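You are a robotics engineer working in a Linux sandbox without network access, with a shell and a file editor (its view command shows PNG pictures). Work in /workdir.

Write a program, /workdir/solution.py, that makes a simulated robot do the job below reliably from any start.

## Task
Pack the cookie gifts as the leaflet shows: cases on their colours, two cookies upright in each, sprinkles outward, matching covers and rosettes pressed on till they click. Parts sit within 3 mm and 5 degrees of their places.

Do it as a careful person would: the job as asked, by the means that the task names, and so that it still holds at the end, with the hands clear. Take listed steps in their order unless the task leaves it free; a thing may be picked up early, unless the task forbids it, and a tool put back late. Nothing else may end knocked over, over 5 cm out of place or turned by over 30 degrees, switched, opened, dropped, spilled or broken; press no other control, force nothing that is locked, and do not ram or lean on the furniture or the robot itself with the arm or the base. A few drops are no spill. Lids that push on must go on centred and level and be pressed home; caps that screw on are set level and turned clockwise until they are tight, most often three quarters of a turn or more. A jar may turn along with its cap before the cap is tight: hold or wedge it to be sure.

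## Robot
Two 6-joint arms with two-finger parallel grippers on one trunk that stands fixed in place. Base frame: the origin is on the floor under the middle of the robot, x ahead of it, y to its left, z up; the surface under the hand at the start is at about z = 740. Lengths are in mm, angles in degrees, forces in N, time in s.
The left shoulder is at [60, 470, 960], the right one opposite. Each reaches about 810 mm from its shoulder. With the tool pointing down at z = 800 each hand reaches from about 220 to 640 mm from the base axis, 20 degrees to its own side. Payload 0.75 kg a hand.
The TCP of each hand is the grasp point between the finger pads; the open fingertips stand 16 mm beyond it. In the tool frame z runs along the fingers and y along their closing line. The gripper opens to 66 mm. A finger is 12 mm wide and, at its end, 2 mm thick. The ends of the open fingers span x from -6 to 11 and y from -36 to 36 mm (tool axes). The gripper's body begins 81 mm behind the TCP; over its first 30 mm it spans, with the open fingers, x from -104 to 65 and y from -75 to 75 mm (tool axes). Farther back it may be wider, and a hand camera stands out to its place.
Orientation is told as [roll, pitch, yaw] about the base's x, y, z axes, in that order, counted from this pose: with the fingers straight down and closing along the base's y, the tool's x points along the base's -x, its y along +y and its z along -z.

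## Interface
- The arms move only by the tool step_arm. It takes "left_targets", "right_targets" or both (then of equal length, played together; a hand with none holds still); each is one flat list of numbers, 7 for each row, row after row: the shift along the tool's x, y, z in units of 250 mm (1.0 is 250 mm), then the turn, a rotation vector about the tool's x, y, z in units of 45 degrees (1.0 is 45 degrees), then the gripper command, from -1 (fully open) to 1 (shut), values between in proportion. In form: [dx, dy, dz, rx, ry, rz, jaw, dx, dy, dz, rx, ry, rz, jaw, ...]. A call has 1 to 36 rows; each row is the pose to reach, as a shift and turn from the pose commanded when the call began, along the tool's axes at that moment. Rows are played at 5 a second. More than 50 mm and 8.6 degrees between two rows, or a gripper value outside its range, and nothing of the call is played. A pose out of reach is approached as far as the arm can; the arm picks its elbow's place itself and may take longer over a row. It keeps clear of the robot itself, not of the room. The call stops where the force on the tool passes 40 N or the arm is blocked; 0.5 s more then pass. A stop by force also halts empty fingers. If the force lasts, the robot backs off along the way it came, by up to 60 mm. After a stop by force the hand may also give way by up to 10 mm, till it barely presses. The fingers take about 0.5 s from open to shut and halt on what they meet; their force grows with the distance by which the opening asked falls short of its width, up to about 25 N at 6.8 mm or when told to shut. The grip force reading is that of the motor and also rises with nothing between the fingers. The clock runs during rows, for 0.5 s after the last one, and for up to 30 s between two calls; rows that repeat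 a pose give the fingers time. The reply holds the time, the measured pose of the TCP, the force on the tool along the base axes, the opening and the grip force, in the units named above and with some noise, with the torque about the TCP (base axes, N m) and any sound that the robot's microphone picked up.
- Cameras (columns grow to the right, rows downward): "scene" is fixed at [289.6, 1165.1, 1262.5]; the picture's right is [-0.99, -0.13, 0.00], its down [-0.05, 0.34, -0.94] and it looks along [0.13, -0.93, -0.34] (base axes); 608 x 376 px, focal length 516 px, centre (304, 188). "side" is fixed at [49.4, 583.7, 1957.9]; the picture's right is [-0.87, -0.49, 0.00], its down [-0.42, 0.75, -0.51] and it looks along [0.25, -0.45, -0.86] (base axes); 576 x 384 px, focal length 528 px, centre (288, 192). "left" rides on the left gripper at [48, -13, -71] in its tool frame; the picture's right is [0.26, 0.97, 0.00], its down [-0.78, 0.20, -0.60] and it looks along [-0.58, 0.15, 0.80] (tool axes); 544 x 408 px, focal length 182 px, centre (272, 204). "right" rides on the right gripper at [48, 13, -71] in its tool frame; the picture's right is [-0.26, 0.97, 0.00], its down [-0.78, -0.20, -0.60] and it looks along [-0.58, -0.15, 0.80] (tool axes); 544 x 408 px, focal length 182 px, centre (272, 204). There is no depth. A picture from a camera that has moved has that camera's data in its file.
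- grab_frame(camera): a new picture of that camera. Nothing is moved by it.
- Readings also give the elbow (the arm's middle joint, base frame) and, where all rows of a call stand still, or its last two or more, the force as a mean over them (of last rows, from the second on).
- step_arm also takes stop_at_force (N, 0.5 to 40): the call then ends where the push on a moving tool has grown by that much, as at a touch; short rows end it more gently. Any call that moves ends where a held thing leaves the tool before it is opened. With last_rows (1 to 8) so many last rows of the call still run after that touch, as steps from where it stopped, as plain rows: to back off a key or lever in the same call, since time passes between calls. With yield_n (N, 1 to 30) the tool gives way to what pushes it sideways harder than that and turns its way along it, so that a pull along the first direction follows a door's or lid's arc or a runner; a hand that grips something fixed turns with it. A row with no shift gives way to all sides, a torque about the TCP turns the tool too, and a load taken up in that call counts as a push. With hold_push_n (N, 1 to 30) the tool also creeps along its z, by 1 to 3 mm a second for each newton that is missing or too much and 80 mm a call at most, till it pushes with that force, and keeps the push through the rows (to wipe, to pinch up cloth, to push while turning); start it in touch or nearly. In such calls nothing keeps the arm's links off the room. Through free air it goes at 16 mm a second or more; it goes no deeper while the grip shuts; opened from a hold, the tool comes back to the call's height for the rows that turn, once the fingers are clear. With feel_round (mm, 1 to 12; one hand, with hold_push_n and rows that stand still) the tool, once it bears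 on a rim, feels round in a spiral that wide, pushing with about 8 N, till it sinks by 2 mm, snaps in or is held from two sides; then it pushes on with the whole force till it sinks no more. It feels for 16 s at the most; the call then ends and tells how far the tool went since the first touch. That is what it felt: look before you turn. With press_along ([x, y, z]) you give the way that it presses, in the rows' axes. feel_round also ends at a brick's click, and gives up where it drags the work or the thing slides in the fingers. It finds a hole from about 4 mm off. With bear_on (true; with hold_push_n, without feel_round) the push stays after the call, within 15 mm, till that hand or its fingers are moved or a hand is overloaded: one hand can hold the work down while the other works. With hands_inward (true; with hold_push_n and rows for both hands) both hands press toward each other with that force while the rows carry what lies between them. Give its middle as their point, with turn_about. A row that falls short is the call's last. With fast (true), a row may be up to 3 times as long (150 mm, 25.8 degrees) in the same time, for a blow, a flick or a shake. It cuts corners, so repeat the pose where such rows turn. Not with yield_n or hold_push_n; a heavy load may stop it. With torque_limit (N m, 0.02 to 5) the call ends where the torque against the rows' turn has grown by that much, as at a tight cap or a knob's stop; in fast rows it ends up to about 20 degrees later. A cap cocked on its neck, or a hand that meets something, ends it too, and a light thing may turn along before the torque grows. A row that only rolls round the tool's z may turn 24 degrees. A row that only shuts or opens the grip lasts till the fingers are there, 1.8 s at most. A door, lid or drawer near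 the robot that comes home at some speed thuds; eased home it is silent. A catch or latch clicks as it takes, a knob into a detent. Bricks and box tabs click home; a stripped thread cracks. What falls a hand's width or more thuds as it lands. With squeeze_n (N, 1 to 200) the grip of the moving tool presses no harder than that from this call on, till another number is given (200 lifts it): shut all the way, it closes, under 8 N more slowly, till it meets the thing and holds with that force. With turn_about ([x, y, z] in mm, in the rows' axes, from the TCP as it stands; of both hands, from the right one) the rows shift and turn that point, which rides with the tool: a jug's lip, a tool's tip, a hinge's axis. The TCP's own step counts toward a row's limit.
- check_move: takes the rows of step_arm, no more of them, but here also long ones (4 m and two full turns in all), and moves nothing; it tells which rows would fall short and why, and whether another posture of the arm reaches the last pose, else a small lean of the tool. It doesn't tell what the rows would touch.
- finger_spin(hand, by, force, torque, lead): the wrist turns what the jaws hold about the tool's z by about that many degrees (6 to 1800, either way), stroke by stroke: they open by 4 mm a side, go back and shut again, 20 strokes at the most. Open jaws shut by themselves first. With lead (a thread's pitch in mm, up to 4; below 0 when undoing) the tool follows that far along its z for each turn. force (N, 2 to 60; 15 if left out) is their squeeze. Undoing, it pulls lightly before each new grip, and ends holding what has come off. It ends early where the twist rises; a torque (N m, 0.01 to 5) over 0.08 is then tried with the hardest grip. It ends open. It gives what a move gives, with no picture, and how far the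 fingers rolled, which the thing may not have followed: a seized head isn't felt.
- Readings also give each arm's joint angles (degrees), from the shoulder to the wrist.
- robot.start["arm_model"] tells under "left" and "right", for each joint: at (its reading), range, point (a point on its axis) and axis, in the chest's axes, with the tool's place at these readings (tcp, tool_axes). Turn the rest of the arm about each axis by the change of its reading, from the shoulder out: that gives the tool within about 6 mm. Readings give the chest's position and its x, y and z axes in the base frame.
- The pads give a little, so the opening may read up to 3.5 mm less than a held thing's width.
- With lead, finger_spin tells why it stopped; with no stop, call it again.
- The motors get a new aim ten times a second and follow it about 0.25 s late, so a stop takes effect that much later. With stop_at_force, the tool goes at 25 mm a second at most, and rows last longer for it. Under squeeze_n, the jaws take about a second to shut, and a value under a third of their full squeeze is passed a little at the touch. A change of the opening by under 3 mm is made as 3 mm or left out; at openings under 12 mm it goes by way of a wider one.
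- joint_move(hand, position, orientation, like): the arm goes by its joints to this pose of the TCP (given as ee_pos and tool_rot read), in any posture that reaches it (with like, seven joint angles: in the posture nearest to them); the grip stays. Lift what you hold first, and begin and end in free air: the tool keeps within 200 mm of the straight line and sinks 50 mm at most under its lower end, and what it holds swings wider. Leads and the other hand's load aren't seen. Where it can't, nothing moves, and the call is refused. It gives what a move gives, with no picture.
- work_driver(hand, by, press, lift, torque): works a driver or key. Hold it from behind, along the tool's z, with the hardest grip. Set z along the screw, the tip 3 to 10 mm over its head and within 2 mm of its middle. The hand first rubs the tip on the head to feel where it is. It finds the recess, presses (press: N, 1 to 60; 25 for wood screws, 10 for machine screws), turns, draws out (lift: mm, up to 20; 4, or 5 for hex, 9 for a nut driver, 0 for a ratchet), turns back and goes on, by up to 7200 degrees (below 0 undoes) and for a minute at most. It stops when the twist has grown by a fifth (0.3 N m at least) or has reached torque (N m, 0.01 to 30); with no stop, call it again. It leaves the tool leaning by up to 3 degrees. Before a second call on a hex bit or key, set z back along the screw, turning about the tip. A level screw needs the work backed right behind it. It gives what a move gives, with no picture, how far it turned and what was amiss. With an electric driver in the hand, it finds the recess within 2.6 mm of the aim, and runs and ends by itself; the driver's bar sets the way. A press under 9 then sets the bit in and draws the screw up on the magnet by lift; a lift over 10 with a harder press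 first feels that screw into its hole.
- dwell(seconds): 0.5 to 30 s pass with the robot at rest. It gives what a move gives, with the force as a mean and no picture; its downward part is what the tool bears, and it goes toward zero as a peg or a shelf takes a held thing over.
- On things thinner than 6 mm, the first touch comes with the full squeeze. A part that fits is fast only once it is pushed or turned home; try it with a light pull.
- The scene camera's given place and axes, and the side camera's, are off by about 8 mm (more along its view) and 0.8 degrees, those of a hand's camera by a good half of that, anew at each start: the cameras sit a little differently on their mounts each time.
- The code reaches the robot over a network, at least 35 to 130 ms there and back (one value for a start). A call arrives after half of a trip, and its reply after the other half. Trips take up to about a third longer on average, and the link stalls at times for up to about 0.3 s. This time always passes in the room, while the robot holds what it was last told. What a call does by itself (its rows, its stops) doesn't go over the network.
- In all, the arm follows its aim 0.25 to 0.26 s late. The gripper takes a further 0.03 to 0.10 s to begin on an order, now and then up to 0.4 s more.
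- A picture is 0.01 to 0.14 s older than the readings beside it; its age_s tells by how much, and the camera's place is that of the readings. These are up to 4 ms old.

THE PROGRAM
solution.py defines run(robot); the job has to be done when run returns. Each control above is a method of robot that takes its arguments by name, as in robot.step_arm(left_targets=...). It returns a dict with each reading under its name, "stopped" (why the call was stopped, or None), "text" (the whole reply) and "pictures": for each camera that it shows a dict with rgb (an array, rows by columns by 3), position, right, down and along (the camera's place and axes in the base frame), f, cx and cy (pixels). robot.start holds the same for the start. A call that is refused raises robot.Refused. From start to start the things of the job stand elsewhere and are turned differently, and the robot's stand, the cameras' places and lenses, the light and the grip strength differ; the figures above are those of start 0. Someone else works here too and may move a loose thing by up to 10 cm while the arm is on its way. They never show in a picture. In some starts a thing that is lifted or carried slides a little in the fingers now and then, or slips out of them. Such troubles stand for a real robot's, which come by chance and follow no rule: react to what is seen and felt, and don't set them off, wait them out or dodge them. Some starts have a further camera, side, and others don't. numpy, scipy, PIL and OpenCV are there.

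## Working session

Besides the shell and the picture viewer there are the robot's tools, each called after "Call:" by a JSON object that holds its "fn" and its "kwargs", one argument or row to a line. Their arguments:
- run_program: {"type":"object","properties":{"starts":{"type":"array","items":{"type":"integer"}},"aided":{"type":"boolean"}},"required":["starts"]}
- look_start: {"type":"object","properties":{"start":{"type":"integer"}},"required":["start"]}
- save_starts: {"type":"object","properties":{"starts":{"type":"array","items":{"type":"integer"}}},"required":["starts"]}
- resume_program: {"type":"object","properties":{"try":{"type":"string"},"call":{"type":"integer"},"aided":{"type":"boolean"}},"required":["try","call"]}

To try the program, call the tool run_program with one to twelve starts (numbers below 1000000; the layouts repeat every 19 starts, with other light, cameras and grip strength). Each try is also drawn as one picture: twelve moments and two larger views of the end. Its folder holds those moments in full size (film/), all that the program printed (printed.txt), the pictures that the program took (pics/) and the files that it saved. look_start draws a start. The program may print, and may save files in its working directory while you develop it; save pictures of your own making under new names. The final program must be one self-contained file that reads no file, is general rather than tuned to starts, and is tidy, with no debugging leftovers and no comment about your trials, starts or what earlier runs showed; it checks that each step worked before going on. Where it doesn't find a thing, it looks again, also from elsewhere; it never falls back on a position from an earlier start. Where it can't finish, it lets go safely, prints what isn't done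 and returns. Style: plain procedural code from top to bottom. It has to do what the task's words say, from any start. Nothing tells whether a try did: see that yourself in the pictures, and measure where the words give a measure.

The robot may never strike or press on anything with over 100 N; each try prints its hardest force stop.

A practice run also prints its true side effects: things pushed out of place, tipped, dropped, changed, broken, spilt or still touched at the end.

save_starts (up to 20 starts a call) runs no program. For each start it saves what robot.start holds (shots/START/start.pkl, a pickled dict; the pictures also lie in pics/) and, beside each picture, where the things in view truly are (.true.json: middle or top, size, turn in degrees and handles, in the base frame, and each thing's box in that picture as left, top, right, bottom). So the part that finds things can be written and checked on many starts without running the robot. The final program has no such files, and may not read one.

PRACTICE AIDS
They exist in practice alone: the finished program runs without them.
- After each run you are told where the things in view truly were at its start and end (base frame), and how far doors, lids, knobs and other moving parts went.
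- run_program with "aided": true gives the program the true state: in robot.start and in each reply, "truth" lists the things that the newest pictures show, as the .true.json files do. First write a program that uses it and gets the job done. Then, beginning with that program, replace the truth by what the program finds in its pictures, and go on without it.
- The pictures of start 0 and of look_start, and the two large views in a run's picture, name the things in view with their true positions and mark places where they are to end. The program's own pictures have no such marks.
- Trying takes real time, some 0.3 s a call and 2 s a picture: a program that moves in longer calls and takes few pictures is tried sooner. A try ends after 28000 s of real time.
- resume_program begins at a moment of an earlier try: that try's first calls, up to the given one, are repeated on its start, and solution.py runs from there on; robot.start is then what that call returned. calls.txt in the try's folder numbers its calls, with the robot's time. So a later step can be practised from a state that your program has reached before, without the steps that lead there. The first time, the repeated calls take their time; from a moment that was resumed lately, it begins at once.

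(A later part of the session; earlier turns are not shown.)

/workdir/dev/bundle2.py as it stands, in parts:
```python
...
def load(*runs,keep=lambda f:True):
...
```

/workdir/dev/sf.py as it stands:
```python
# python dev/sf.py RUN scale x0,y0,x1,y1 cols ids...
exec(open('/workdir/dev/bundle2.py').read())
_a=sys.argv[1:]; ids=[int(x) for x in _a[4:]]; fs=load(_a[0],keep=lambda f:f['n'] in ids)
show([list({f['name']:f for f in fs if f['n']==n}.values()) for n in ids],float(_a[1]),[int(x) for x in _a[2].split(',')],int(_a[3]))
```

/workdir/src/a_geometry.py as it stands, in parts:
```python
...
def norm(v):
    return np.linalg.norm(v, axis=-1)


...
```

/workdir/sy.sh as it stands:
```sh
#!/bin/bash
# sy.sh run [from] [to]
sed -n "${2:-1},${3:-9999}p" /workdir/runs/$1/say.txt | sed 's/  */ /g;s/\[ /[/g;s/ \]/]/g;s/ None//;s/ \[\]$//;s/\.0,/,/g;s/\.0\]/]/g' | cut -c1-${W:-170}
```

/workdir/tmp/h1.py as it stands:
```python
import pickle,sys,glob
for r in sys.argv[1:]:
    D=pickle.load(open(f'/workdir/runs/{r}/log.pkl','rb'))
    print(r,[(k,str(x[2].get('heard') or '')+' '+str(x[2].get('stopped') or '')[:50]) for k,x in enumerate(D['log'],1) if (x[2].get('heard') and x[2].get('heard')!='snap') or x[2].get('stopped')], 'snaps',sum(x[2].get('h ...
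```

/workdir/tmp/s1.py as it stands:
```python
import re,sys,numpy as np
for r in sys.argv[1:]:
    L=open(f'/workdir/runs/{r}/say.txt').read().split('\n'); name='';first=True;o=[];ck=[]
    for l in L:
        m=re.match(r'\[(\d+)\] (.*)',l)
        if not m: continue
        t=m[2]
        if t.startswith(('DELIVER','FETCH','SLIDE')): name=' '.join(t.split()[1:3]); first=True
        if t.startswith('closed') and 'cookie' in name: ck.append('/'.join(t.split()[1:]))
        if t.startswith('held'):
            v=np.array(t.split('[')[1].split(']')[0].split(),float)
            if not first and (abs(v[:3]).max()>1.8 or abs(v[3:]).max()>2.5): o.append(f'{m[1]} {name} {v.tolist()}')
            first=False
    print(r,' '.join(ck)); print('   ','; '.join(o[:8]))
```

Call:
{"fn": "run_program", "kwargs": {
  "starts": [25,26,27,28,31,32,33,34,35,36,37,49],
  "aided": true
}}

```text
start 25: the program ran to its end; ended at 744 s after 527 calls; force stops 0; side effects: none; picture: runs/025_start25/film.png
truly, at the start (base frame, mm): gift display stand middle [491.0, -22.0, 758.0], turned -89.0 degrees; pink cookie case middle [351.0, -278.0, 760.0], turned 77.0 degrees; gift cookie middle [460.0, 208.0, 780.0], turned -89.0 degrees; gift cookie middle [470.0, -252.0, 780.0], turned -89.0 degrees; red cookie case middle [333.0, 218.0, 760.0], turned 43.0 degrees; gift cookie middle [496.0, 208.0, 780.0], turned -89.0 degrees; gift cookie middle [506.0, -252.0, 780.0], turned -89.0 degrees; teal cookie case middle [594.0, 76.0, 760.0], turned 69.0 degrees; gift cookie middle [532.0, 209.0, 780.0], turned -89.0 degrees; gift cookie middle [542.0, -251.0, 780.0], turned -89.0 degrees; pink striped cover middle [379.0, -374.0, 774.0], turned -82.0 degrees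; gold rosette middle [352.0, 318.0, 755.0], turned 29.0 degrees; red striped cover middle [627.0, -295.0, 774.0], turned 154.0 degrees; gold rosette middle [609.0, 249.0, 755.0], turned -157.0 degrees; teal striped cover middle [349.0, -479.0, 770.0], turned 174.0 degrees; gold rosette middle [626.0, 337.0, 755.0], turned -45.0 degrees
truly, at the end (base frame, mm): gift display stand middle [485.0, -18.0, 758.0], turned -85.0 degrees; pink cookie case middle [477.0, 74.0, 772.0], turned 95.0 degrees; gift cookie middle [463.0, 75.0, 791.0], turned -85.0 degrees; gift cookie middle [480.0, -111.0, 791.0], turned -85.0 degrees; red cookie case middle [486.0, -19.0, 772.0], turned 95.0 degrees; gift cookie middle [473.0, -19.0, 791.0], turned -86.0 degrees; gift cookie middle [499.0, -18.0, 791.0], turned 94.0 degrees; teal cookie case middle [493.0, -110.0, 772.0], turned 95.0 degrees; gift cookie middle [490.0, 76.0, 791.0], turned 96.0 degrees; gift cookie middle [508.0, -110.0, 791.0], turned 95.0 degrees; pink striped cover middle [477.0, 74.0, 803.0], turned -86.0 degrees; gold rosette middle [477.0, 74.0, 832.0], turned 5.0 degrees; red striped cover middle [486.0, -19.0, 803.0], turned -86.0 degrees; gold rosette middle [486.0, -19.0, 832.0], turned -177.0 degrees; teal striped cover middle [493.0, -110.0, 803.0], turned -85.0 degrees; gold rosette middle [493.0, -110.0, 832.0], turned -85.0 degrees

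start 26: the program ran to its end; ended at 1268 s after 998 calls; force stops 0; side effects: none; picture: runs/025_start26/film.png
truly, at the start (base frame, mm): gift display stand middle [485.0, 85.0, 758.0], turned -91.0 degrees; pink cookie case middle [323.0, -157.0, 760.0], turned -103.0 degrees; gift cookie middle [463.0, 315.0, 780.0], turned -91.0 degrees; gift cookie middle [454.0, -145.0, 780.0], turned -91.0 degrees; red cookie case middle [318.0, 248.0, 760.0], turned 63.0 degrees; gift cookie middle [499.0, 314.0, 780.0], turned -91.0 degrees; gift cookie middle [490.0, -145.0, 780.0], turned -91.0 degrees; teal cookie case middle [349.0, 97.0, 760.0], turned 60.0 degrees; gift cookie middle [535.0, 314.0, 780.0], turned -91.0 degrees; gift cookie middle [526.0, -146.0, 780.0], turned -91.0 degrees; pink striped cover middle [469.0, -342.0, 774.0], turned -92.0 degrees; gold rosette middle [373.0, 451.0, 755.0], turned 46.0 degrees; red striped cover middle [618.0, -265.0, 774.0], turned -102.0 degrees; gold rosette middle [385.0, 345.0, 755.0], turned -153.0 degrees; teal striped cover middle [328.0, -314.0, 774.0], turned 94.0 degrees; gold rosette middle [582.0, 430.0, 755.0], turned -55.0 degrees
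truly, at the end (base frame, mm): gift display stand middle [483.0, 79.0, 758.0], turned -93.0 degrees; pink cookie case middle [487.0, 172.0, 772.0], turned 87.0 degrees; gift cookie middle [473.0, 173.0, 791.0], turned -92.0 degrees; gift cookie middle [464.0, -13.0, 791.0], turned -93.0 degrees; red cookie case middle [484.0, 80.0, 772.0], turned 87.0 degrees; gift cookie middle [498.0, 77.0, 791.0], turned 86.0 degrees; gift cookie middle [471.0, 82.0, 791.0], turned -93.0 degrees; teal cookie case middle [477.0, -13.0, 772.0], turned 87.0 degrees; gift cookie middle [501.0, 170.0, 791.0], turned 87.0 degrees; gift cookie middle [491.0, -14.0, 791.0], turned 87.0 degrees; pink striped cover middle [487.0, 172.0, 803.0], turned -93.0 degrees; gold rosette middle [484.0, 80.0, 832.0], turned -1.0 degrees; red striped cover middle [484.0, 80.0, 803.0], turned -93.0 degrees; gold rosette middle [487.0, 172.0, 832.0], turned 179.0 degrees; teal striped cover middle [477.0, -13.0, 803.0], turned 87.0 degrees; gold rosette middle [477.0, -13.0, 832.0], turned -139.0 degrees
the stand does not come along
the stand does not come along
the rosette 3 sits askew in the fingers

start 27: the program ran to its end; ended at 795 s after 563 calls; force stops 0; side effects: none; picture: runs/025_start27/film.png
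truly, at the start (base frame, mm): gift display stand middle [483.0, -22.0, 758.0], turned -91.0 degrees; pink cookie case middle [318.0, -219.0, 760.0], turned -134.0 degrees; gift cookie middle [460.0, 209.0, 780.0], turned -91.0 degrees; gift cookie middle [455.0, -251.0, 780.0], turned -91.0 degrees; red cookie case middle [345.0, 141.0, 760.0], turned 96.0 degrees; gift cookie middle [496.0, 208.0, 780.0], turned -91.0 degrees; gift cookie middle [491.0, -252.0, 780.0], turned -91.0 degrees; teal cookie case middle [389.0, -31.0, 760.0], turned 178.0 degrees; gift cookie middle [532.0, 208.0, 780.0], turned -91.0 degrees; gift cookie middle [527.0, -252.0, 780.0], turned -91.0 degrees; pink striped cover middle [462.0, -447.0, 774.0], turned 104.0 degrees; gold rosette middle [327.0, 312.0, 755.0], turned 22.0 degrees; red striped cover middle [598.0, -325.0, 774.0], turned -75.0 degrees; gold rosette middle [548.0, 299.0, 755.0], turned -161.0 degrees; teal striped cover middle [595.0, -421.0, 774.0], turned 73.0 degrees; gold rosette middle [619.0, 266.0, 755.0], turned 121.0 degrees
truly, at the end (base frame, mm): gift display stand middle [480.0, -19.0, 758.0], turned -87.0 degrees; pink cookie case middle [475.0, 74.0, 772.0], turned 93.0 degrees; gift cookie middle [461.0, 75.0, 791.0], turned -87.0 degrees; gift cookie middle [471.0, -111.0, 791.0], turned -87.0 degrees; red cookie case middle [481.0, -19.0, 772.0], turned 93.0 degrees; gift cookie middle [467.0, -18.0, 791.0], turned -87.0 degrees; gift cookie middle [494.0, -20.0, 791.0], turned 92.0 degrees; teal cookie case middle [485.0, -111.0, 772.0], turned -87.0 degrees; gift cookie middle [488.0, 74.0, 790.0], turned 93.0 degrees; gift cookie middle [500.0, -110.0, 791.0], turned 92.0 degrees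; pink striped cover middle [475.0, 74.0, 803.0], turned 92.0 degrees; gold rosette middle [475.0, 74.0, 832.0], turned 2.0 degrees; red striped cover middle [481.0, -19.0, 803.0], turned -87.0 degrees; gold rosette middle [485.0, -111.0, 832.0], turned 137.0 degrees; teal striped cover middle [485.0, -111.0, 803.0], turned 93.0 degrees; gold rosette middle [481.0, -19.0, 832.0], turned 93.0 degrees
the stand has moved

start 28: the program ran to its end; ended at 865 s after 586 calls; force stops 0; side effects: none; picture: runs/025_start28/film.png
truly, at the start (base frame, mm): gift display stand middle [450.0, -97.0, 758.0], turned 93.0 degrees; pink cookie case middle [335.0, -237.0, 760.0], turned -126.0 degrees; gift cookie middle [409.0, 160.0, 780.0], turned -90.0 degrees; gift cookie middle [409.0, -300.0, 780.0], turned -90.0 degrees; red cookie case middle [278.0, 64.0, 760.0], turned -178.0 degrees; gift cookie middle [445.0, 160.0, 780.0], turned -90.0 degrees; gift cookie middle [445.0, -300.0, 780.0], turned -90.0 degrees; teal cookie case middle [295.0, -50.0, 760.0], turned 113.0 degrees; gift cookie middle [481.0, 160.0, 780.0], turned -90.0 degrees; gift cookie middle [481.0, -300.0, 780.0], turned -90.0 degrees; pink striped cover middle [414.0, -481.0, 774.0], turned 92.0 degrees; gold rosette middle [552.0, 197.0, 755.0], turned 97.0 degrees; red striped cover middle [606.0, -324.0, 771.0], turned 109.0 degrees; gold rosette middle [406.0, 251.0, 755.0], turned -176.0 degrees; teal striped cover middle [494.0, -475.0, 774.0], turned 10.0 degrees; gold rosette middle [277.0, 297.0, 755.0], turned 66.0 degrees
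truly, at the end (base frame, mm): gift display stand middle [455.0, -97.0, 758.0], turned 94.0 degrees; pink cookie case middle [462.0, -189.0, 772.0], turned -85.0 degrees; gift cookie middle [434.0, -7.0, 791.0], turned -86.0 degrees; gift cookie middle [449.0, -189.0, 791.0], turned -85.0 degrees; red cookie case middle [456.0, -98.0, 772.0], turned 94.0 degrees; gift cookie middle [443.0, -97.0, 791.0], turned -85.0 degrees; gift cookie middle [469.0, -97.0, 791.0], turned 95.0 degrees; teal cookie case middle [447.0, -6.0, 772.0], turned 94.0 degrees; gift cookie middle [461.0, -7.0, 791.0], turned 95.0 degrees; gift cookie middle [476.0, -188.0, 791.0], turned 95.0 degrees; pink striped cover middle [462.0, -189.0, 803.0], turned -85.0 degrees; gold rosette middle [462.0, -189.0, 832.0], turned 52.0 degrees; red striped cover middle [456.0, -98.0, 803.0], turned 94.0 degrees; gold rosette middle [456.0, -98.0, 832.0], turned 139.0 degrees; teal striped cover middle [447.0, -6.0, 803.0], turned 94.0 degrees; gold rosette middle [447.0, -6.0, 832.0], turned 50.0 degrees

start 31: the program ran to its end; ended at 796 s after 561 calls; force stops 0; side effects: none; picture: runs/025_start31/film.png
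truly, at the start (base frame, mm): gift display stand middle [435.0, 30.0, 758.0], turned -90.0 degrees; pink cookie case middle [264.0, -103.0, 760.0], turned 174.0 degrees; gift cookie middle [409.0, 260.0, 780.0], turned -90.0 degrees; gift cookie middle [409.0, -200.0, 780.0], turned -90.0 degrees; red cookie case middle [337.0, 223.0, 760.0], turned -103.0 degrees; gift cookie middle [445.0, 260.0, 780.0], turned -90.0 degrees; gift cookie middle [445.0, -200.0, 780.0], turned -90.0 degrees; teal cookie case middle [268.0, 53.0, 760.0], turned -32.0 degrees; gift cookie middle [481.0, 260.0, 780.0], turned -90.0 degrees; gift cookie middle [481.0, -200.0, 780.0], turned -90.0 degrees; pink striped cover middle [560.0, -146.0, 774.0], turned -118.0 degrees; gold rosette middle [497.0, 342.0, 755.0], turned -114.0 degrees; red striped cover middle [316.0, -290.0, 774.0], turned -153.0 degrees; gold rosette middle [268.0, 283.0, 755.0], turned -23.0 degrees; teal striped cover middle [602.0, -313.0, 772.0], turned 122.0 degrees; gold rosette middle [576.0, 334.0, 755.0], turned 180.0 degrees
truly, at the end (base frame, mm): gift display stand middle [434.0, 32.0, 758.0], turned -91.0 degrees; pink cookie case middle [436.0, 123.0, 772.0], turned -91.0 degrees; gift cookie middle [421.0, 125.0, 791.0], turned -92.0 degrees; gift cookie middle [419.0, -59.0, 791.0], turned -91.0 degrees; red cookie case middle [435.0, 32.0, 772.0], turned -91.0 degrees; gift cookie middle [448.0, 33.0, 791.0], turned 89.0 degrees; gift cookie middle [422.0, 32.0, 791.0], turned -91.0 degrees; teal cookie case middle [433.0, -60.0, 772.0], turned 89.0 degrees; gift cookie middle [450.0, 124.0, 791.0], turned 89.0 degrees; gift cookie middle [446.0, -61.0, 791.0], turned 89.0 degrees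; pink striped cover middle [436.0, 123.0, 803.0], turned -92.0 degrees; gold rosette middle [435.0, 32.0, 832.0], turned 179.0 degrees; red striped cover middle [435.0, 32.0, 803.0], turned -91.0 degrees; gold rosette middle [436.0, 123.0, 832.0], turned -47.0 degrees; teal striped cover middle [433.0, -60.0, 803.0], turned 89.0 degrees; gold rosette middle [433.0, -60.0, 832.0], turned 134.0 degrees

start 32: the program ran to its end; ended at 777 s after 560 calls; force stops 0; side effects: none; picture: runs/025_start32/film.png
truly, at the start (base frame, mm): gift display stand middle [488.0, -15.0, 758.0], turned -90.0 degrees; pink cookie case middle [339.0, -246.0, 760.0], turned -64.0 degrees; gift cookie middle [462.0, 215.0, 780.0], turned -90.0 degrees; gift cookie middle [461.0, -245.0, 780.0], turned -90.0 degrees; red cookie case middle [610.0, 136.0, 760.0], turned 129.0 degrees; gift cookie middle [498.0, 215.0, 780.0], turned -90.0 degrees; gift cookie middle [497.0, -245.0, 780.0], turned -90.0 degrees; teal cookie case middle [319.0, 7.0, 760.0], turned -14.0 degrees; gift cookie middle [534.0, 215.0, 780.0], turned -90.0 degrees; gift cookie middle [533.0, -245.0, 780.0], turned -90.0 degrees; pink striped cover middle [666.0, -291.0, 770.0], turned -177.0 degrees; gold rosette middle [522.0, 299.0, 755.0], turned -81.0 degrees; red striped cover middle [645.0, -378.0, 773.0], turned 141.0 degrees; gold rosette middle [336.0, 348.0, 755.0], turned -96.0 degrees; teal striped cover middle [373.0, -430.0, 774.0], turned 85.0 degrees; gold rosette middle [459.0, 312.0, 755.0], turned -10.0 degrees
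truly, at the end (base frame, mm): gift display stand middle [481.0, -8.0, 758.0], turned -87.0 degrees; pink cookie case middle [476.0, 84.0, 772.0], turned -87.0 degrees; gift cookie middle [462.0, 86.0, 791.0], turned -87.0 degrees; gift cookie middle [473.0, -104.0, 791.0], turned -87.0 degrees; red cookie case middle [481.0, -9.0, 772.0], turned 93.0 degrees; gift cookie middle [467.0, -7.0, 791.0], turned -87.0 degrees; gift cookie middle [494.0, -10.0, 791.0], turned 93.0 degrees; teal cookie case middle [487.0, -100.0, 772.0], turned -87.0 degrees; gift cookie middle [488.0, 85.0, 791.0], turned 93.0 degrees; gift cookie middle [500.0, -102.0, 791.0], turned 93.0 degrees; pink striped cover middle [476.0, 84.0, 803.0], turned -87.0 degrees; gold rosette middle [487.0, -100.0, 832.0], turned -88.0 degrees; red striped cover middle [481.0, -9.0, 803.0], turned -87.0 degrees; gold rosette middle [481.0, -9.0, 832.0], turned -130.0 degrees; teal striped cover middle [487.0, -100.0, 803.0], turned 93.0 degrees; gold rosette middle [476.0, 84.0, 832.0], turned -41.0 degrees
the red cover has moved

start 33: the program ran to its end; ended at 840 s after 579 calls; force stops 0; side effects: none; picture: runs/025_start33/film.png
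truly, at the start (base frame, mm): gift display stand middle [478.0, 67.0, 758.0], turned -89.0 degrees; pink cookie case middle [376.0, -66.0, 760.0], turned -15.0 degrees; gift cookie middle [448.0, 296.0, 780.0], turned -89.0 degrees; gift cookie middle [455.0, -164.0, 780.0], turned -89.0 degrees; red cookie case middle [336.0, 67.0, 760.0], turned 105.0 degrees; gift cookie middle [484.0, 297.0, 780.0], turned -89.0 degrees; gift cookie middle [491.0, -163.0, 780.0], turned -89.0 degrees; teal cookie case middle [317.0, 273.0, 760.0], turned -123.0 degrees; gift cookie middle [520.0, 297.0, 780.0], turned -89.0 degrees; gift cookie middle [527.0, -162.0, 780.0], turned -89.0 degrees; pink striped cover middle [613.0, -200.0, 774.0], turned -145.0 degrees; gold rosette middle [479.0, 380.0, 755.0], turned -117.0 degrees; red striped cover middle [350.0, -319.0, 774.0], turned -100.0 degrees; gold rosette middle [598.0, 366.0, 755.0], turned 113.0 degrees; teal striped cover middle [371.0, -221.0, 774.0], turned -24.0 degrees; gold rosette middle [336.0, 413.0, 755.0], turned -145.0 degrees
truly, at the end (base frame, mm): gift display stand middle [481.0, 65.0, 758.0], turned -92.0 degrees; pink cookie case middle [483.0, 157.0, 772.0], turned 88.0 degrees; gift cookie middle [470.0, 158.0, 791.0], turned -91.0 degrees; gift cookie middle [463.0, -27.0, 791.0], turned -92.0 degrees; red cookie case middle [482.0, 66.0, 772.0], turned 88.0 degrees; gift cookie middle [495.0, 63.0, 791.0], turned 88.0 degrees; gift cookie middle [467.0, 65.0, 791.0], turned -92.0 degrees; teal cookie case middle [477.0, -26.0, 772.0], turned -92.0 degrees; gift cookie middle [497.0, 154.0, 791.0], turned 89.0 degrees; gift cookie middle [491.0, -27.0, 791.0], turned 89.0 degrees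; pink striped cover middle [483.0, 157.0, 803.0], turned -92.0 degrees; gold rosette middle [477.0, -26.0, 832.0], turned 134.0 degrees; red striped cover middle [482.0, 66.0, 803.0], turned -92.0 degrees; gold rosette middle [482.0, 66.0, 832.0], turned -2.0 degrees; teal striped cover middle [477.0, -26.0, 803.0], turned -92.0 degrees; gold rosette middle [483.0, 157.0, 832.0], turned 178.0 degrees
the pink case has moved
the pink case has moved
a pose is out of reach

start 34: the program ran to its end; ended at 859 s after 616 calls; force stops 0; side effects: none; picture: runs/025_start34/film.png
truly, at the start (base frame, mm): gift display stand middle [485.0, -20.0, 758.0], turned -90.0 degrees; pink cookie case middle [343.0, -265.0, 760.0], turned -85.0 degrees; gift cookie middle [459.0, 210.0, 780.0], turned -90.0 degrees; gift cookie middle [459.0, -250.0, 780.0], turned -90.0 degrees; red cookie case middle [577.0, -13.0, 760.0], turned 91.0 degrees; gift cookie middle [495.0, 210.0, 780.0], turned -90.0 degrees; gift cookie middle [495.0, -250.0, 780.0], turned -90.0 degrees; teal cookie case middle [327.0, 14.0, 760.0], turned -90.0 degrees; gift cookie middle [531.0, 210.0, 780.0], turned -90.0 degrees; gift cookie middle [531.0, -250.0, 780.0], turned -90.0 degrees; pink striped cover middle [490.0, -475.0, 771.0], turned 45.0 degrees; gold rosette middle [365.0, 323.0, 755.0], turned -135.0 degrees; red striped cover middle [663.0, -368.0, 770.0], turned -102.0 degrees; gold rosette middle [681.0, 305.0, 747.0], turned -14.0 degrees; teal striped cover middle [365.0, -525.0, 766.0], turned 17.0 degrees; gold rosette middle [455.0, 317.0, 755.0], turned -174.0 degrees
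truly, at the end (base frame, mm): gift display stand middle [479.0, -16.0, 758.0], turned -86.0 degrees; pink cookie case middle [472.0, 76.0, 772.0], turned -86.0 degrees; gift cookie middle [459.0, 76.0, 791.0], turned -87.0 degrees; gift cookie middle [472.0, -111.0, 791.0], turned -87.0 degrees; red cookie case middle [479.0, -15.0, 772.0], turned 94.0 degrees; gift cookie middle [465.0, -15.0, 791.0], turned -86.0 degrees; gift cookie middle [491.0, -14.0, 791.0], turned 94.0 degrees; teal cookie case middle [486.0, -109.0, 772.0], turned 94.0 degrees; gift cookie middle [486.0, 77.0, 791.0], turned 93.0 degrees; gift cookie middle [498.0, -109.0, 791.0], turned 94.0 degrees; pink striped cover middle [472.0, 76.0, 803.0], turned 93.0 degrees; gold rosette middle [472.0, 76.0, 832.0], turned -176.0 degrees; red striped cover middle [479.0, -15.0, 803.0], turned -86.0 degrees; gold rosette middle [479.0, -15.0, 832.0], turned -41.0 degrees; teal striped cover middle [486.0, -109.0, 803.0], turned 94.0 degrees; gold rosette middle [486.0, -109.0, 832.0], turned 139.0 degrees

start 35: the program ran to its end; ended at 737 s after 546 calls; force stops 0; side effects: none; picture: runs/025_start35/film.png
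truly, at the start (base frame, mm): gift display stand middle [491.0, -14.0, 758.0], turned -91.0 degrees; pink cookie case middle [328.0, -246.0, 760.0], turned -77.0 degrees; gift cookie middle [470.0, 217.0, 780.0], turned -91.0 degrees; gift cookie middle [460.0, -243.0, 780.0], turned -91.0 degrees; red cookie case middle [386.0, 205.0, 760.0], turned -1.0 degrees; gift cookie middle [506.0, 216.0, 780.0], turned -91.0 degrees; gift cookie middle [496.0, -244.0, 780.0], turned -91.0 degrees; teal cookie case middle [341.0, -13.0, 760.0], turned 103.0 degrees; gift cookie middle [542.0, 215.0, 780.0], turned -91.0 degrees; gift cookie middle [532.0, -245.0, 780.0], turned -91.0 degrees; pink striped cover middle [479.0, -442.0, 774.0], turned -14.0 degrees; gold rosette middle [638.0, 288.0, 755.0], turned -58.0 degrees; red striped cover middle [563.0, -380.0, 774.0], turned -91.0 degrees; gold rosette middle [362.0, 263.0, 755.0], turned -98.0 degrees; teal striped cover middle [650.0, -335.0, 772.0], turned 136.0 degrees; gold rosette middle [561.0, 292.0, 755.0], turned 73.0 degrees
truly, at the end (base frame, mm): gift display stand middle [490.0, -15.0, 758.0], turned -88.0 degrees; pink cookie case middle [486.0, 78.0, 772.0], turned -88.0 degrees; gift cookie middle [472.0, 80.0, 791.0], turned -88.0 degrees; gift cookie middle [481.0, -109.0, 791.0], turned -88.0 degrees; red cookie case middle [489.0, -15.0, 772.0], turned 92.0 degrees; gift cookie middle [477.0, -16.0, 791.0], turned -88.0 degrees; gift cookie middle [502.0, -13.0, 791.0], turned 92.0 degrees; teal cookie case middle [494.0, -108.0, 772.0], turned -88.0 degrees; gift cookie middle [498.0, 81.0, 791.0], turned 92.0 degrees; gift cookie middle [508.0, -106.0, 791.0], turned 92.0 degrees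; pink striped cover middle [486.0, 78.0, 803.0], turned 92.0 degrees; gold rosette middle [494.0, -108.0, 832.0], turned -132.0 degrees; red striped cover middle [489.0, -15.0, 803.0], turned -88.0 degrees; gold rosette middle [489.0, -15.0, 832.0], turned -88.0 degrees; teal striped cover middle [494.0, -108.0, 803.0], turned 92.0 degrees; gold rosette middle [486.0, 78.0, 832.0], turned 49.0 degrees

start 36: the program ran to its end; ended at 791 s after 576 calls; force stops 0; side effects: none; picture: runs/025_start36/film.png
truly, at the start (base frame, mm): gift display stand middle [481.0, -8.0, 758.0], turned -90.0 degrees; pink cookie case middle [359.0, -227.0, 760.0], turned -27.0 degrees; gift cookie middle [455.0, 222.0, 780.0], turned -90.0 degrees; gift cookie middle [454.0, -238.0, 780.0], turned -90.0 degrees; red cookie case middle [360.0, 4.0, 760.0], turned 117.0 degrees; gift cookie middle [491.0, 222.0, 780.0], turned -90.0 degrees; gift cookie middle [490.0, -238.0, 780.0], turned -90.0 degrees; teal cookie case middle [603.0, -25.0, 760.0], turned 118.0 degrees; gift cookie middle [527.0, 222.0, 780.0], turned -90.0 degrees; gift cookie middle [526.0, -238.0, 780.0], turned -90.0 degrees; pink striped cover middle [516.0, -344.0, 774.0], turned -34.0 degrees; gold rosette middle [502.0, 327.0, 755.0], turned -27.0 degrees; red striped cover middle [652.0, -311.0, 771.0], turned -30.0 degrees; gold rosette middle [321.0, 272.0, 755.0], turned 130.0 degrees; teal striped cover middle [347.0, -378.0, 774.0], turned 57.0 degrees; gold rosette middle [299.0, 363.0, 755.0], turned 85.0 degrees
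truly, at the end (base frame, mm): gift display stand middle [479.0, -7.0, 758.0], turned -86.0 degrees; pink cookie case middle [472.0, 85.0, 772.0], turned -86.0 degrees; gift cookie middle [459.0, 85.0, 791.0], turned -86.0 degrees; gift cookie middle [473.0, -101.0, 791.0], turned -86.0 degrees; red cookie case middle [479.0, -6.0, 772.0], turned -86.0 degrees; gift cookie middle [466.0, -7.0, 791.0], turned -86.0 degrees; gift cookie middle [493.0, -8.0, 791.0], turned 94.0 degrees; teal cookie case middle [486.0, -99.0, 772.0], turned 94.0 degrees; gift cookie middle [486.0, 84.0, 791.0], turned 94.0 degrees; gift cookie middle [501.0, -100.0, 791.0], turned 95.0 degrees; pink striped cover middle [472.0, 85.0, 803.0], turned -86.0 degrees; gold rosette middle [486.0, -99.0, 832.0], turned -86.0 degrees; red striped cover middle [479.0, -6.0, 803.0], turned 94.0 degrees; gold rosette middle [479.0, -6.0, 832.0], turned 94.0 degrees; teal striped cover middle [486.0, -99.0, 803.0], turned 94.0 degrees; gold rosette middle [472.0, 85.0, 832.0], turned 49.0 degrees

start 37: the program ran to its end; ended at 811 s after 548 calls; force stops 0; side effects: none; picture: runs/025_start37/film.png
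truly, at the start (base frame, mm): gift display stand middle [540.0, 18.0, 758.0], turned -111.0 degrees; pink cookie case middle [324.0, -236.0, 760.0], turned -111.0 degrees; gift cookie middle [453.0, 257.0, 780.0], turned -90.0 degrees; gift cookie middle [453.0, -203.0, 780.0], turned -90.0 degrees; red cookie case middle [607.0, 226.0, 760.0], turned -15.0 degrees; gift cookie middle [489.0, 257.0, 780.0], turned -90.0 degrees; gift cookie middle [489.0, -203.0, 780.0], turned -90.0 degrees; teal cookie case middle [306.0, 37.0, 760.0], turned -77.0 degrees; gift cookie middle [525.0, 257.0, 780.0], turned -90.0 degrees; gift cookie middle [525.0, -203.0, 780.0], turned -90.0 degrees; pink striped cover middle [580.0, -339.0, 774.0], turned -173.0 degrees; gold rosette middle [302.0, 394.0, 755.0], turned 143.0 degrees; red striped cover middle [496.0, -432.0, 771.0], turned -67.0 degrees; gold rosette middle [348.0, 322.0, 755.0], turned -167.0 degrees; teal striped cover middle [339.0, -390.0, 774.0], turned 130.0 degrees; gold rosette middle [486.0, 382.0, 755.0], turned 18.0 degrees
truly, at the end (base frame, mm): gift display stand middle [534.0, 20.0, 758.0], turned -106.0 degrees; pink cookie case middle [559.0, 109.0, 772.0], turned -106.0 degrees; gift cookie middle [546.0, 112.0, 791.0], turned -105.0 degrees; gift cookie middle [497.0, -65.0, 791.0], turned -107.0 degrees; red cookie case middle [533.0, 19.0, 772.0], turned -106.0 degrees; gift cookie middle [547.0, 16.0, 791.0], turned 74.0 degrees; gift cookie middle [520.0, 22.0, 791.0], turned -105.0 degrees; teal cookie case middle [509.0, -69.0, 772.0], turned -107.0 degrees; gift cookie middle [572.0, 106.0, 791.0], turned 74.0 degrees; gift cookie middle [522.0, -74.0, 791.0], turned 74.0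 degrees; pink striped cover middle [559.0, 109.0, 803.0], turned -106.0 degrees; gold rosette middle [533.0, 19.0, 832.0], turned 75.0 degrees; red striped cover middle [533.0, 19.0, 803.0], turned -105.0 degrees; gold rosette middle [509.0, -69.0, 832.0], turned 119.0 degrees; teal striped cover middle [509.0, -69.0, 803.0], turned 74.0 degrees; gold rosette middle [559.0, 109.0, 832.0], turned -60.0 degrees

start 49: the program ran to its end; ended at 354 s after 254 calls; force stops 0; side effects: cg cookie is still touched; picture: runs/025_start49/film.png
truly, at the start (base frame, mm): gift display stand middle [407.0, 99.0, 758.0], turned 170.0 degrees; pink cookie case middle [283.0, -143.0, 760.0], turned -127.0 degrees; gift cookie middle [409.0, 360.0, 780.0], turned -90.0 degrees; gift cookie middle [409.0, -100.0, 780.0], turned -90.0 degrees; red cookie case middle [465.0, 236.0, 760.0], turned -96.0 degrees; gift cookie middle [445.0, 360.0, 780.0], turned -90.0 degrees; gift cookie middle [445.0, -100.0, 780.0], turned -90.0 degrees; teal cookie case middle [557.0, 227.0, 760.0], turned 131.0 degrees; gift cookie middle [481.0, 360.0, 780.0], turned -90.0 degrees; gift cookie middle [481.0, -100.0, 780.0], turned -90.0 degrees; pink striped cover middle [452.0, -279.0, 774.0], turned -9.0 degrees; gold rosette middle [373.0, 503.0, 755.0], turned -70.0 degrees; red striped cover middle [562.0, -260.0, 774.0], turned 25.0 degrees; gold rosette middle [416.0, 435.0, 755.0], turned 2.0 degrees; teal striped cover middle [273.0, -267.0, 774.0], turned -76.0 degrees; gold rosette middle [597.0, 379.0, 752.0], turned 161.0 degrees
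truly, at the end (base frame, mm): gift display stand middle [300.0, -1.0, 758.0], turned 91.0 degrees; pink cookie case middle [302.0, -94.0, 772.0], turned -89.0 degrees; gift cookie middle [283.0, 92.0, 790.0], turned -89.0 degrees; gift cookie middle [289.0, -95.0, 790.0], turned -89.0 degrees; red cookie case middle [299.0, -1.0, 772.0], turned -89.0 degrees; gift cookie middle [444.0, 360.0, 780.0], turned -90.0 degrees; gift cookie middle [254.0, -494.0, 821.0], turned -180.0 degrees; teal cookie case middle [298.0, 91.0, 772.0], turned 91.0 degrees; gift cookie middle [480.0, 360.0, 780.0], turned -90.0 degrees; gift cookie middle [480.0, -100.0, 781.0], turned -90.0 degrees; pink striped cover middle [452.0, -279.0, 774.0], turned -9.0 degrees; gold rosette middle [373.0, 503.0, 755.0], turned -70.0 degrees; red striped cover middle [562.0, -260.0, 774.0], turned 25.0 degrees; gold rosette middle [416.0, 435.0, 755.0], turned 2.0 degrees; teal striped cover middle [273.0, -267.0, 774.0], turned -76.0 degrees; gold rosette middle [597.0, 379.0, 752.0], turned 161.0 degrees
the cookie 5 sits askew in the fingers
the cookie 5 sits askew in the fingers
the cookie 5 sits askew in the fingers
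the cookie 5 sits askew in the fingers
the cookie 5 sits askew in the fingers
the cookie 5 sits askew in the fingers
Gave up: the cookie 5 sits askew in the fingers
```

```bash
cd /workdir; python tmp/h1.py 025_start{25,26,27,28,31,32,33,34,35,36,37,49} | cut -c1-250; grep -hE "CAUGHT|SHORT|DROPPED|NOT HOME" -c runs/025_*/say.txt | tr '\n' ' '; W=130 ./sy.sh 025_start49 | awk '/===== 5/{p=1} p' | head -24;  W=130 ./sy.sh 025_start26 | grep -E "SLIDE|slid|ROUTE|FETCH|=====|TROUBLE|fit stand" | head -36
```

```text
025_start25 [] snaps 6
025_start26 [] snaps 6
025_start27 [] snaps 6
025_start28 [] snaps 6
025_start31 [] snaps 6
025_start32 [] snaps 6
025_start33 [] snaps 6
025_start34 [] snaps 6
025_start35 [] snaps 6
025_start36 [] snaps 6
025_start37 [] snaps 6
025_start49 [] snaps 0
0 0 0 0 0 0 0 0 0 0 1 0 [187] ===== 5 put_cookie red
[187] DELIVER cookie 5 right lean 0 cost 0
[192] fit rack 2 [-0.8 0.5 0.3 0. 0. -0.1] share 0.73 col 0.88 n 373 
[192] sprinkles [0.09 0.]
[194] fit rack 2 [0.6 -0. 0.2 0. 0. 0.3] share 0.78 col 0.83 n 311 
[194] sprinkles [0.08 0.]
[198] at grasp [-0.34 -0.52 -2.6]
[199] closed 8.0 6.8
[201] held [0.9 0. 0. 0. 0. 0.] share 0.28 col 0.69 n 67 w 8.0
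[202] lookouts 14 [200, 199, 194]
[204] held [1.1 0. -0.2 -0. 0. -0.] share 0.27 col 0.62 n 67 w 8.0
[204] fit red case [0.1 -0.5 -0.2 0. 0. -0.] share 0.88 col 0.81 n 196 
[209] settled [0.04 -0.16 0.04]
[210] held [0.7 0. -0.1 -0. -0. -0.] share 0.24 col 0.66 n 67 w 8.0
[210] fit red case [0.1 0. -0. 0. 0. -0.] share 0.83 col 0.64 n 151 
[210] OFF [0.2 0. 25. -0.2 -0.2 -0.1] [0.1 0. 25. -0.2 -0.2 -0.1]
[210] true [1.8 -14. 38.] yaw 0.0 tilt 91
[210] TROUBLE the cookie 5 sits askew in the fingers 
[211] lookouts 12 [271, 265, 242]
[213] held [0.7 0. -0. -0. 0. -0.] share 0.28 col 0.58 n 67 w 8.0
[213] fit rack 2 [-0.6 0.3 -0. 0. 0. -0.4] share 0.69 col 0.70 n 293 
[219] settled [0.34 0.03 -0.93]
[220] held [0.8 0. -0.1 -0. 0. -0.] share 0.25 col 0.67 n 67 w 8.0
[220] fit rack 2 [0.2 -0.2 -0. 0. 0. 0.] share 0.73 col 0.75 n 205 
[30] fit stand [483. 87. 749.1 -0. -0. -90.5] share 0.95 col 1.00 n 2331 
[30] ===== 0 put_case pink
[30] ROUTE 17 ['pink case', 'red case', 'teal case']
[30] FETCH red case left lean 0 [431.86 428.12] 64
[47] ROUTE 17 ['pink case', 'teal case']
[47] FETCH pink case right lean 6 [335.96 -211.02] 17
[63] ROUTE 17 ['teal case']
[63] FETCH teal case left lean 0 [340.57 288.96] 60
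[80] ROUTE 17 ['teal case']
[80] FETCH teal case left lean 0 [340.57 288.96] 60
[96] ROUTE 17 ['teal case']
[96] FETCH teal case left lean 0 [340.57 288.96] 60
[112] ROUTE 17 ['teal case']
[112] FETCH teal case left lean 0 [340.57 288.96] 60
[128] ROUTE 17 ['teal case']
[128] FETCH teal case left lean 0 [340.57 288.96] 59
[144] ROUTE 17 ['teal case']
[144] FETCH teal case left lean 0 [340.57 288.96] 60
[160] ROUTE 17 ['teal case']
[160] FETCH teal case left lean 0 [340.57 288.96] 59
[176] ROUTE 17 ['teal case']
[176] FETCH teal case left lean 0 [340.57 288.96] 59
[192] ROUTE 17 ['teal case']
[192] FETCH teal case left lean 0 [340.57 288.96] 60
[208] ROUTE 17 ['teal case']
[208] FETCH teal case left lean 0 [340.57 288.96] 59
[225] TROUBLE the stand does not come along 
[227] ROUTE 17 ['teal case']
[227] FETCH teal case left lean 0 [340.57 288.96] 59
[243] ROUTE 17 ['teal case']
[243] FETCH teal case left lean 0 [340.57 288.96] 59
[259] ROUTE 17 ['teal case']
[259] FETCH teal case left lean 0 [340.57 288.96] 59
[275] ROUTE 17 ['teal case']
[275] FETCH teal case left lean 0 [340.57 288.96] 59
[292] ROUTE 17 ['teal case']
```

```bash
cd /workdir && cat > tmp/ck.py <<'E'
import pickle,sys,numpy as np,re
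for r in sys.argv[1:]:
    D=pickle.load(open(f'/workdir/runs/{r}/log.pkl','rb')); sn={v[0]:k for k,v in D['snap'].items()}; o=[]
    def offs(lo,hi):
        R={}
        for n,kw,d in D['log'][lo:hi]:
            T=d.get('truth',[]) if n=='grab_frame' else []
            for c in [u for u in T if 'case' in u['name']]:
                a=np.radians(c['yaw']%180); e=np.array([np.cos(a),np.sin(a)]); f=np.array([e[1],-e[0]])
                for k in [u for u in T if u['name']=='gift cookie' and abs(u['centre'][2]-790.5)<1]:
                    d_=np.subtract(k['centre'][:2],c['centre'][:2])
                    if np.linalg.norm(d_)<20: R.setdefault((c['name'][0],int(np.sign(d_@f))),[]).append((d_@e,abs(d_@f)-13.5,k['tilt']-90))
        return R
    if 15 not in sn: continue
    A,B,C=offs(sn[3],sn[9]),offs(sn[12],sn[15]),offs(sn[15],None)
    print(r[-2:],' | '.join('%4.1f %4.1f %4.1f (%.1f)'%(A[k][0][0],np.mean(B[k],0)[0],C[k][-1][0],C[k][-1][1]) for k in sorted(A) if k in B and k in C))
E
python tmp/ck.py 025_start{25,26,27,28,31,32,33,34,35,36,37}; python tmp/s1.py 025_start{25,26,27,28,31,32,33,34,35,36,37} | grep -v "^025" | grep -v "^ *$" | cut -c1-300; grep -h closed runs/025_*/say.txt | awk '{printf "%d/%d\n",$3,$4/3}' | sort -n | uniq -c | tr '\n' ' '; python dev/sf.py 025_start49 3 200,90,350,250 3 201 210 220
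```

```text
25  1.5  2.5  2.2 (0.4) |  1.5  2.0  0.9 (-0.4) |  1.8  1.8  1.1 (-0.5) | -0.8 -0.8 -0.1 (-0.5) | -0.2  0.1  0.1 (-0.5) | -1.8 -1.0 -1.3 (1.4)
26  1.0  1.0  0.3 (0.5) | -1.0 -0.2 -1.3 (0.6) |  1.0  1.2  1.3 (-0.4) | -2.0 -2.2 -2.3 (0.6) | -1.0 -0.4 -0.7 (-0.5) |  1.0  0.6 -0.3 (0.5)
27  1.5  2.3  1.7 (0.4) | -0.5  0.2 -0.7 (-0.5) |  1.5  2.1  1.7 (0.4) | -1.5 -1.6 -1.7 (-0.6) |  0.5  1.6  0.7 (0.5) | -0.5  1.5  0.2 (1.5)
28  0.8  0.8  1.1 (-0.5) | -0.8 -0.8 -0.2 (0.5) |  1.5  1.5  1.9 (-0.6) |  0.5  0.4  0.1 (-0.5) |  1.8  0.4 -0.1 (-0.5) | -0.8 -1.2 -2.0 (0.4)
31  3.2  1.3  1.7 (1.5) |  1.8  1.8  1.2 (0.5) | -0.5  0.4 -0.2 (-0.5) |  1.5  1.5  1.2 (-0.5) |  0.5  0.5  0.8 (0.5) | -1.5 -1.5 -0.8 (-0.5)
32  2.5  2.5  2.7 (0.4) |  0.4  0.5  0.4 (-1.5) |  2.5  3.2  2.7 (0.4) | -1.6 -1.6 -1.7 (-0.6) | -1.5 -1.8 -3.3 (0.7) | -1.5 -1.6 -2.7 (-0.6)
33  0.2 -0.0  0.5 (-0.5) | -2.2 -3.2 -2.5 (0.6) | -2.8 -2.7 -1.5 (1.5) | -3.2 -3.2 -2.5 (-0.4) | -0.5 -1.0 -1.5 (0.5) | -0.5 -0.2 -0.5 (0.5)
34  1.5  1.3  0.9 (-0.5) |  1.5  1.3  0.0 (0.5) |  0.8  0.8  1.0 (0.5) |  0.2  0.2  0.2 (-1.5) | -1.2 -1.0 -1.0 (0.6) | -1.8 -1.1 -0.8 (-1.5)
35  2.5  3.3  2.5 (0.4) |  2.5  2.4  2.6 (-1.4) |  0.6  0.5 -0.6 (-1.5) |  1.5  1.5  1.5 (-0.4) | -0.5 -0.2 -0.5 (-0.5) |  1.5  1.1  1.5 (0.6)
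36  1.5  0.8  0.9 (-0.5) | -1.5 -2.2 -2.0 (0.4) |  0.6  0.8 -0.1 (-0.5) | -2.5 -2.5 -3.0 (0.3) | -0.5 -1.4 -1.1 (-0.4) | -1.5 -1.5 -2.0 (1.4)
37 -0.5 -0.5 -0.7 (-0.2) |  0.5  0.5  0.7 (-0.2) | -0.5 -0.5 -0.7 (-0.2) |  0.5  0.6  1.0 (0.8) |  1.5  0.6  0.3 (-0.9) | -0.5 -0.6 -1.0 (0.4)
    83 teal case [-2.3, 0.0, -0.0, 0.0, -0.5, -0.0]; 403 red cover [-0.2, -0.1, -7.1, 0.0, 0.4, -0.0]
    935 rosette 3 [0.4, -0.0, -2.9, 0.0, -0.0, -0.0]
    464 rosette 3 [0.2, -1.6, 2.4, -9.0, -0.0, 0.0]
    378 pink cover [-0.7, -0.1, -3.4, 0.0, 1.0, 0.1]; 409 teal cover [-0.4, -0.1, -3.9, 0.0, 1.1, 0.0]; 435 red cover [0.3, 0.1, -10.0, -0.0, -0.5, 0.1]
    389 teal cover [0.2, 0.0, 5.1, -0.0, 0.8, 0.0]
    279 cookie 1 [-3.1, 0.0, 0.4, -0.0, -0.0, -0.0]; 488 rosette 2 [1.6, -1.4, -0.7, -6.2, -6.3, -0.1]; 495 rosette 2 [-2.3, 1.4, 2.1, 6.2, 6.3, 0.0]
    290 cookie 4 [2.0, 0.0, -0.0, -0.0, 0.0, -0.0]; 485 rosette 3 [1.9, -0.4, -4.4, 0.2, -9.0, -0.1]; 492 rosette 3 [1.8, -0.3, 2.2, 0.1, -9.0, -0.1]
    407 teal cover [0.4, -0.1, -6.8, 0.0, -0.2, 0.1]; 507 rosette 2 [-0.3, 0.0, -2.1, 0.1, 0.0, 0.1]
      3 7/2      24 8/1      42 8/2       6 19/7       6 19/8       6 31/6      18 32/6       3 32/7       1 33/5       5 33/6       3 33/7      10 47/4      10 47/5      11 48/4      11 48/5      53 49/3      28 49/4       1 49/5       1 50/3       2 50/4       9 50/5       1 51/2       1 52/3       1 52/5       1 53/5 
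```

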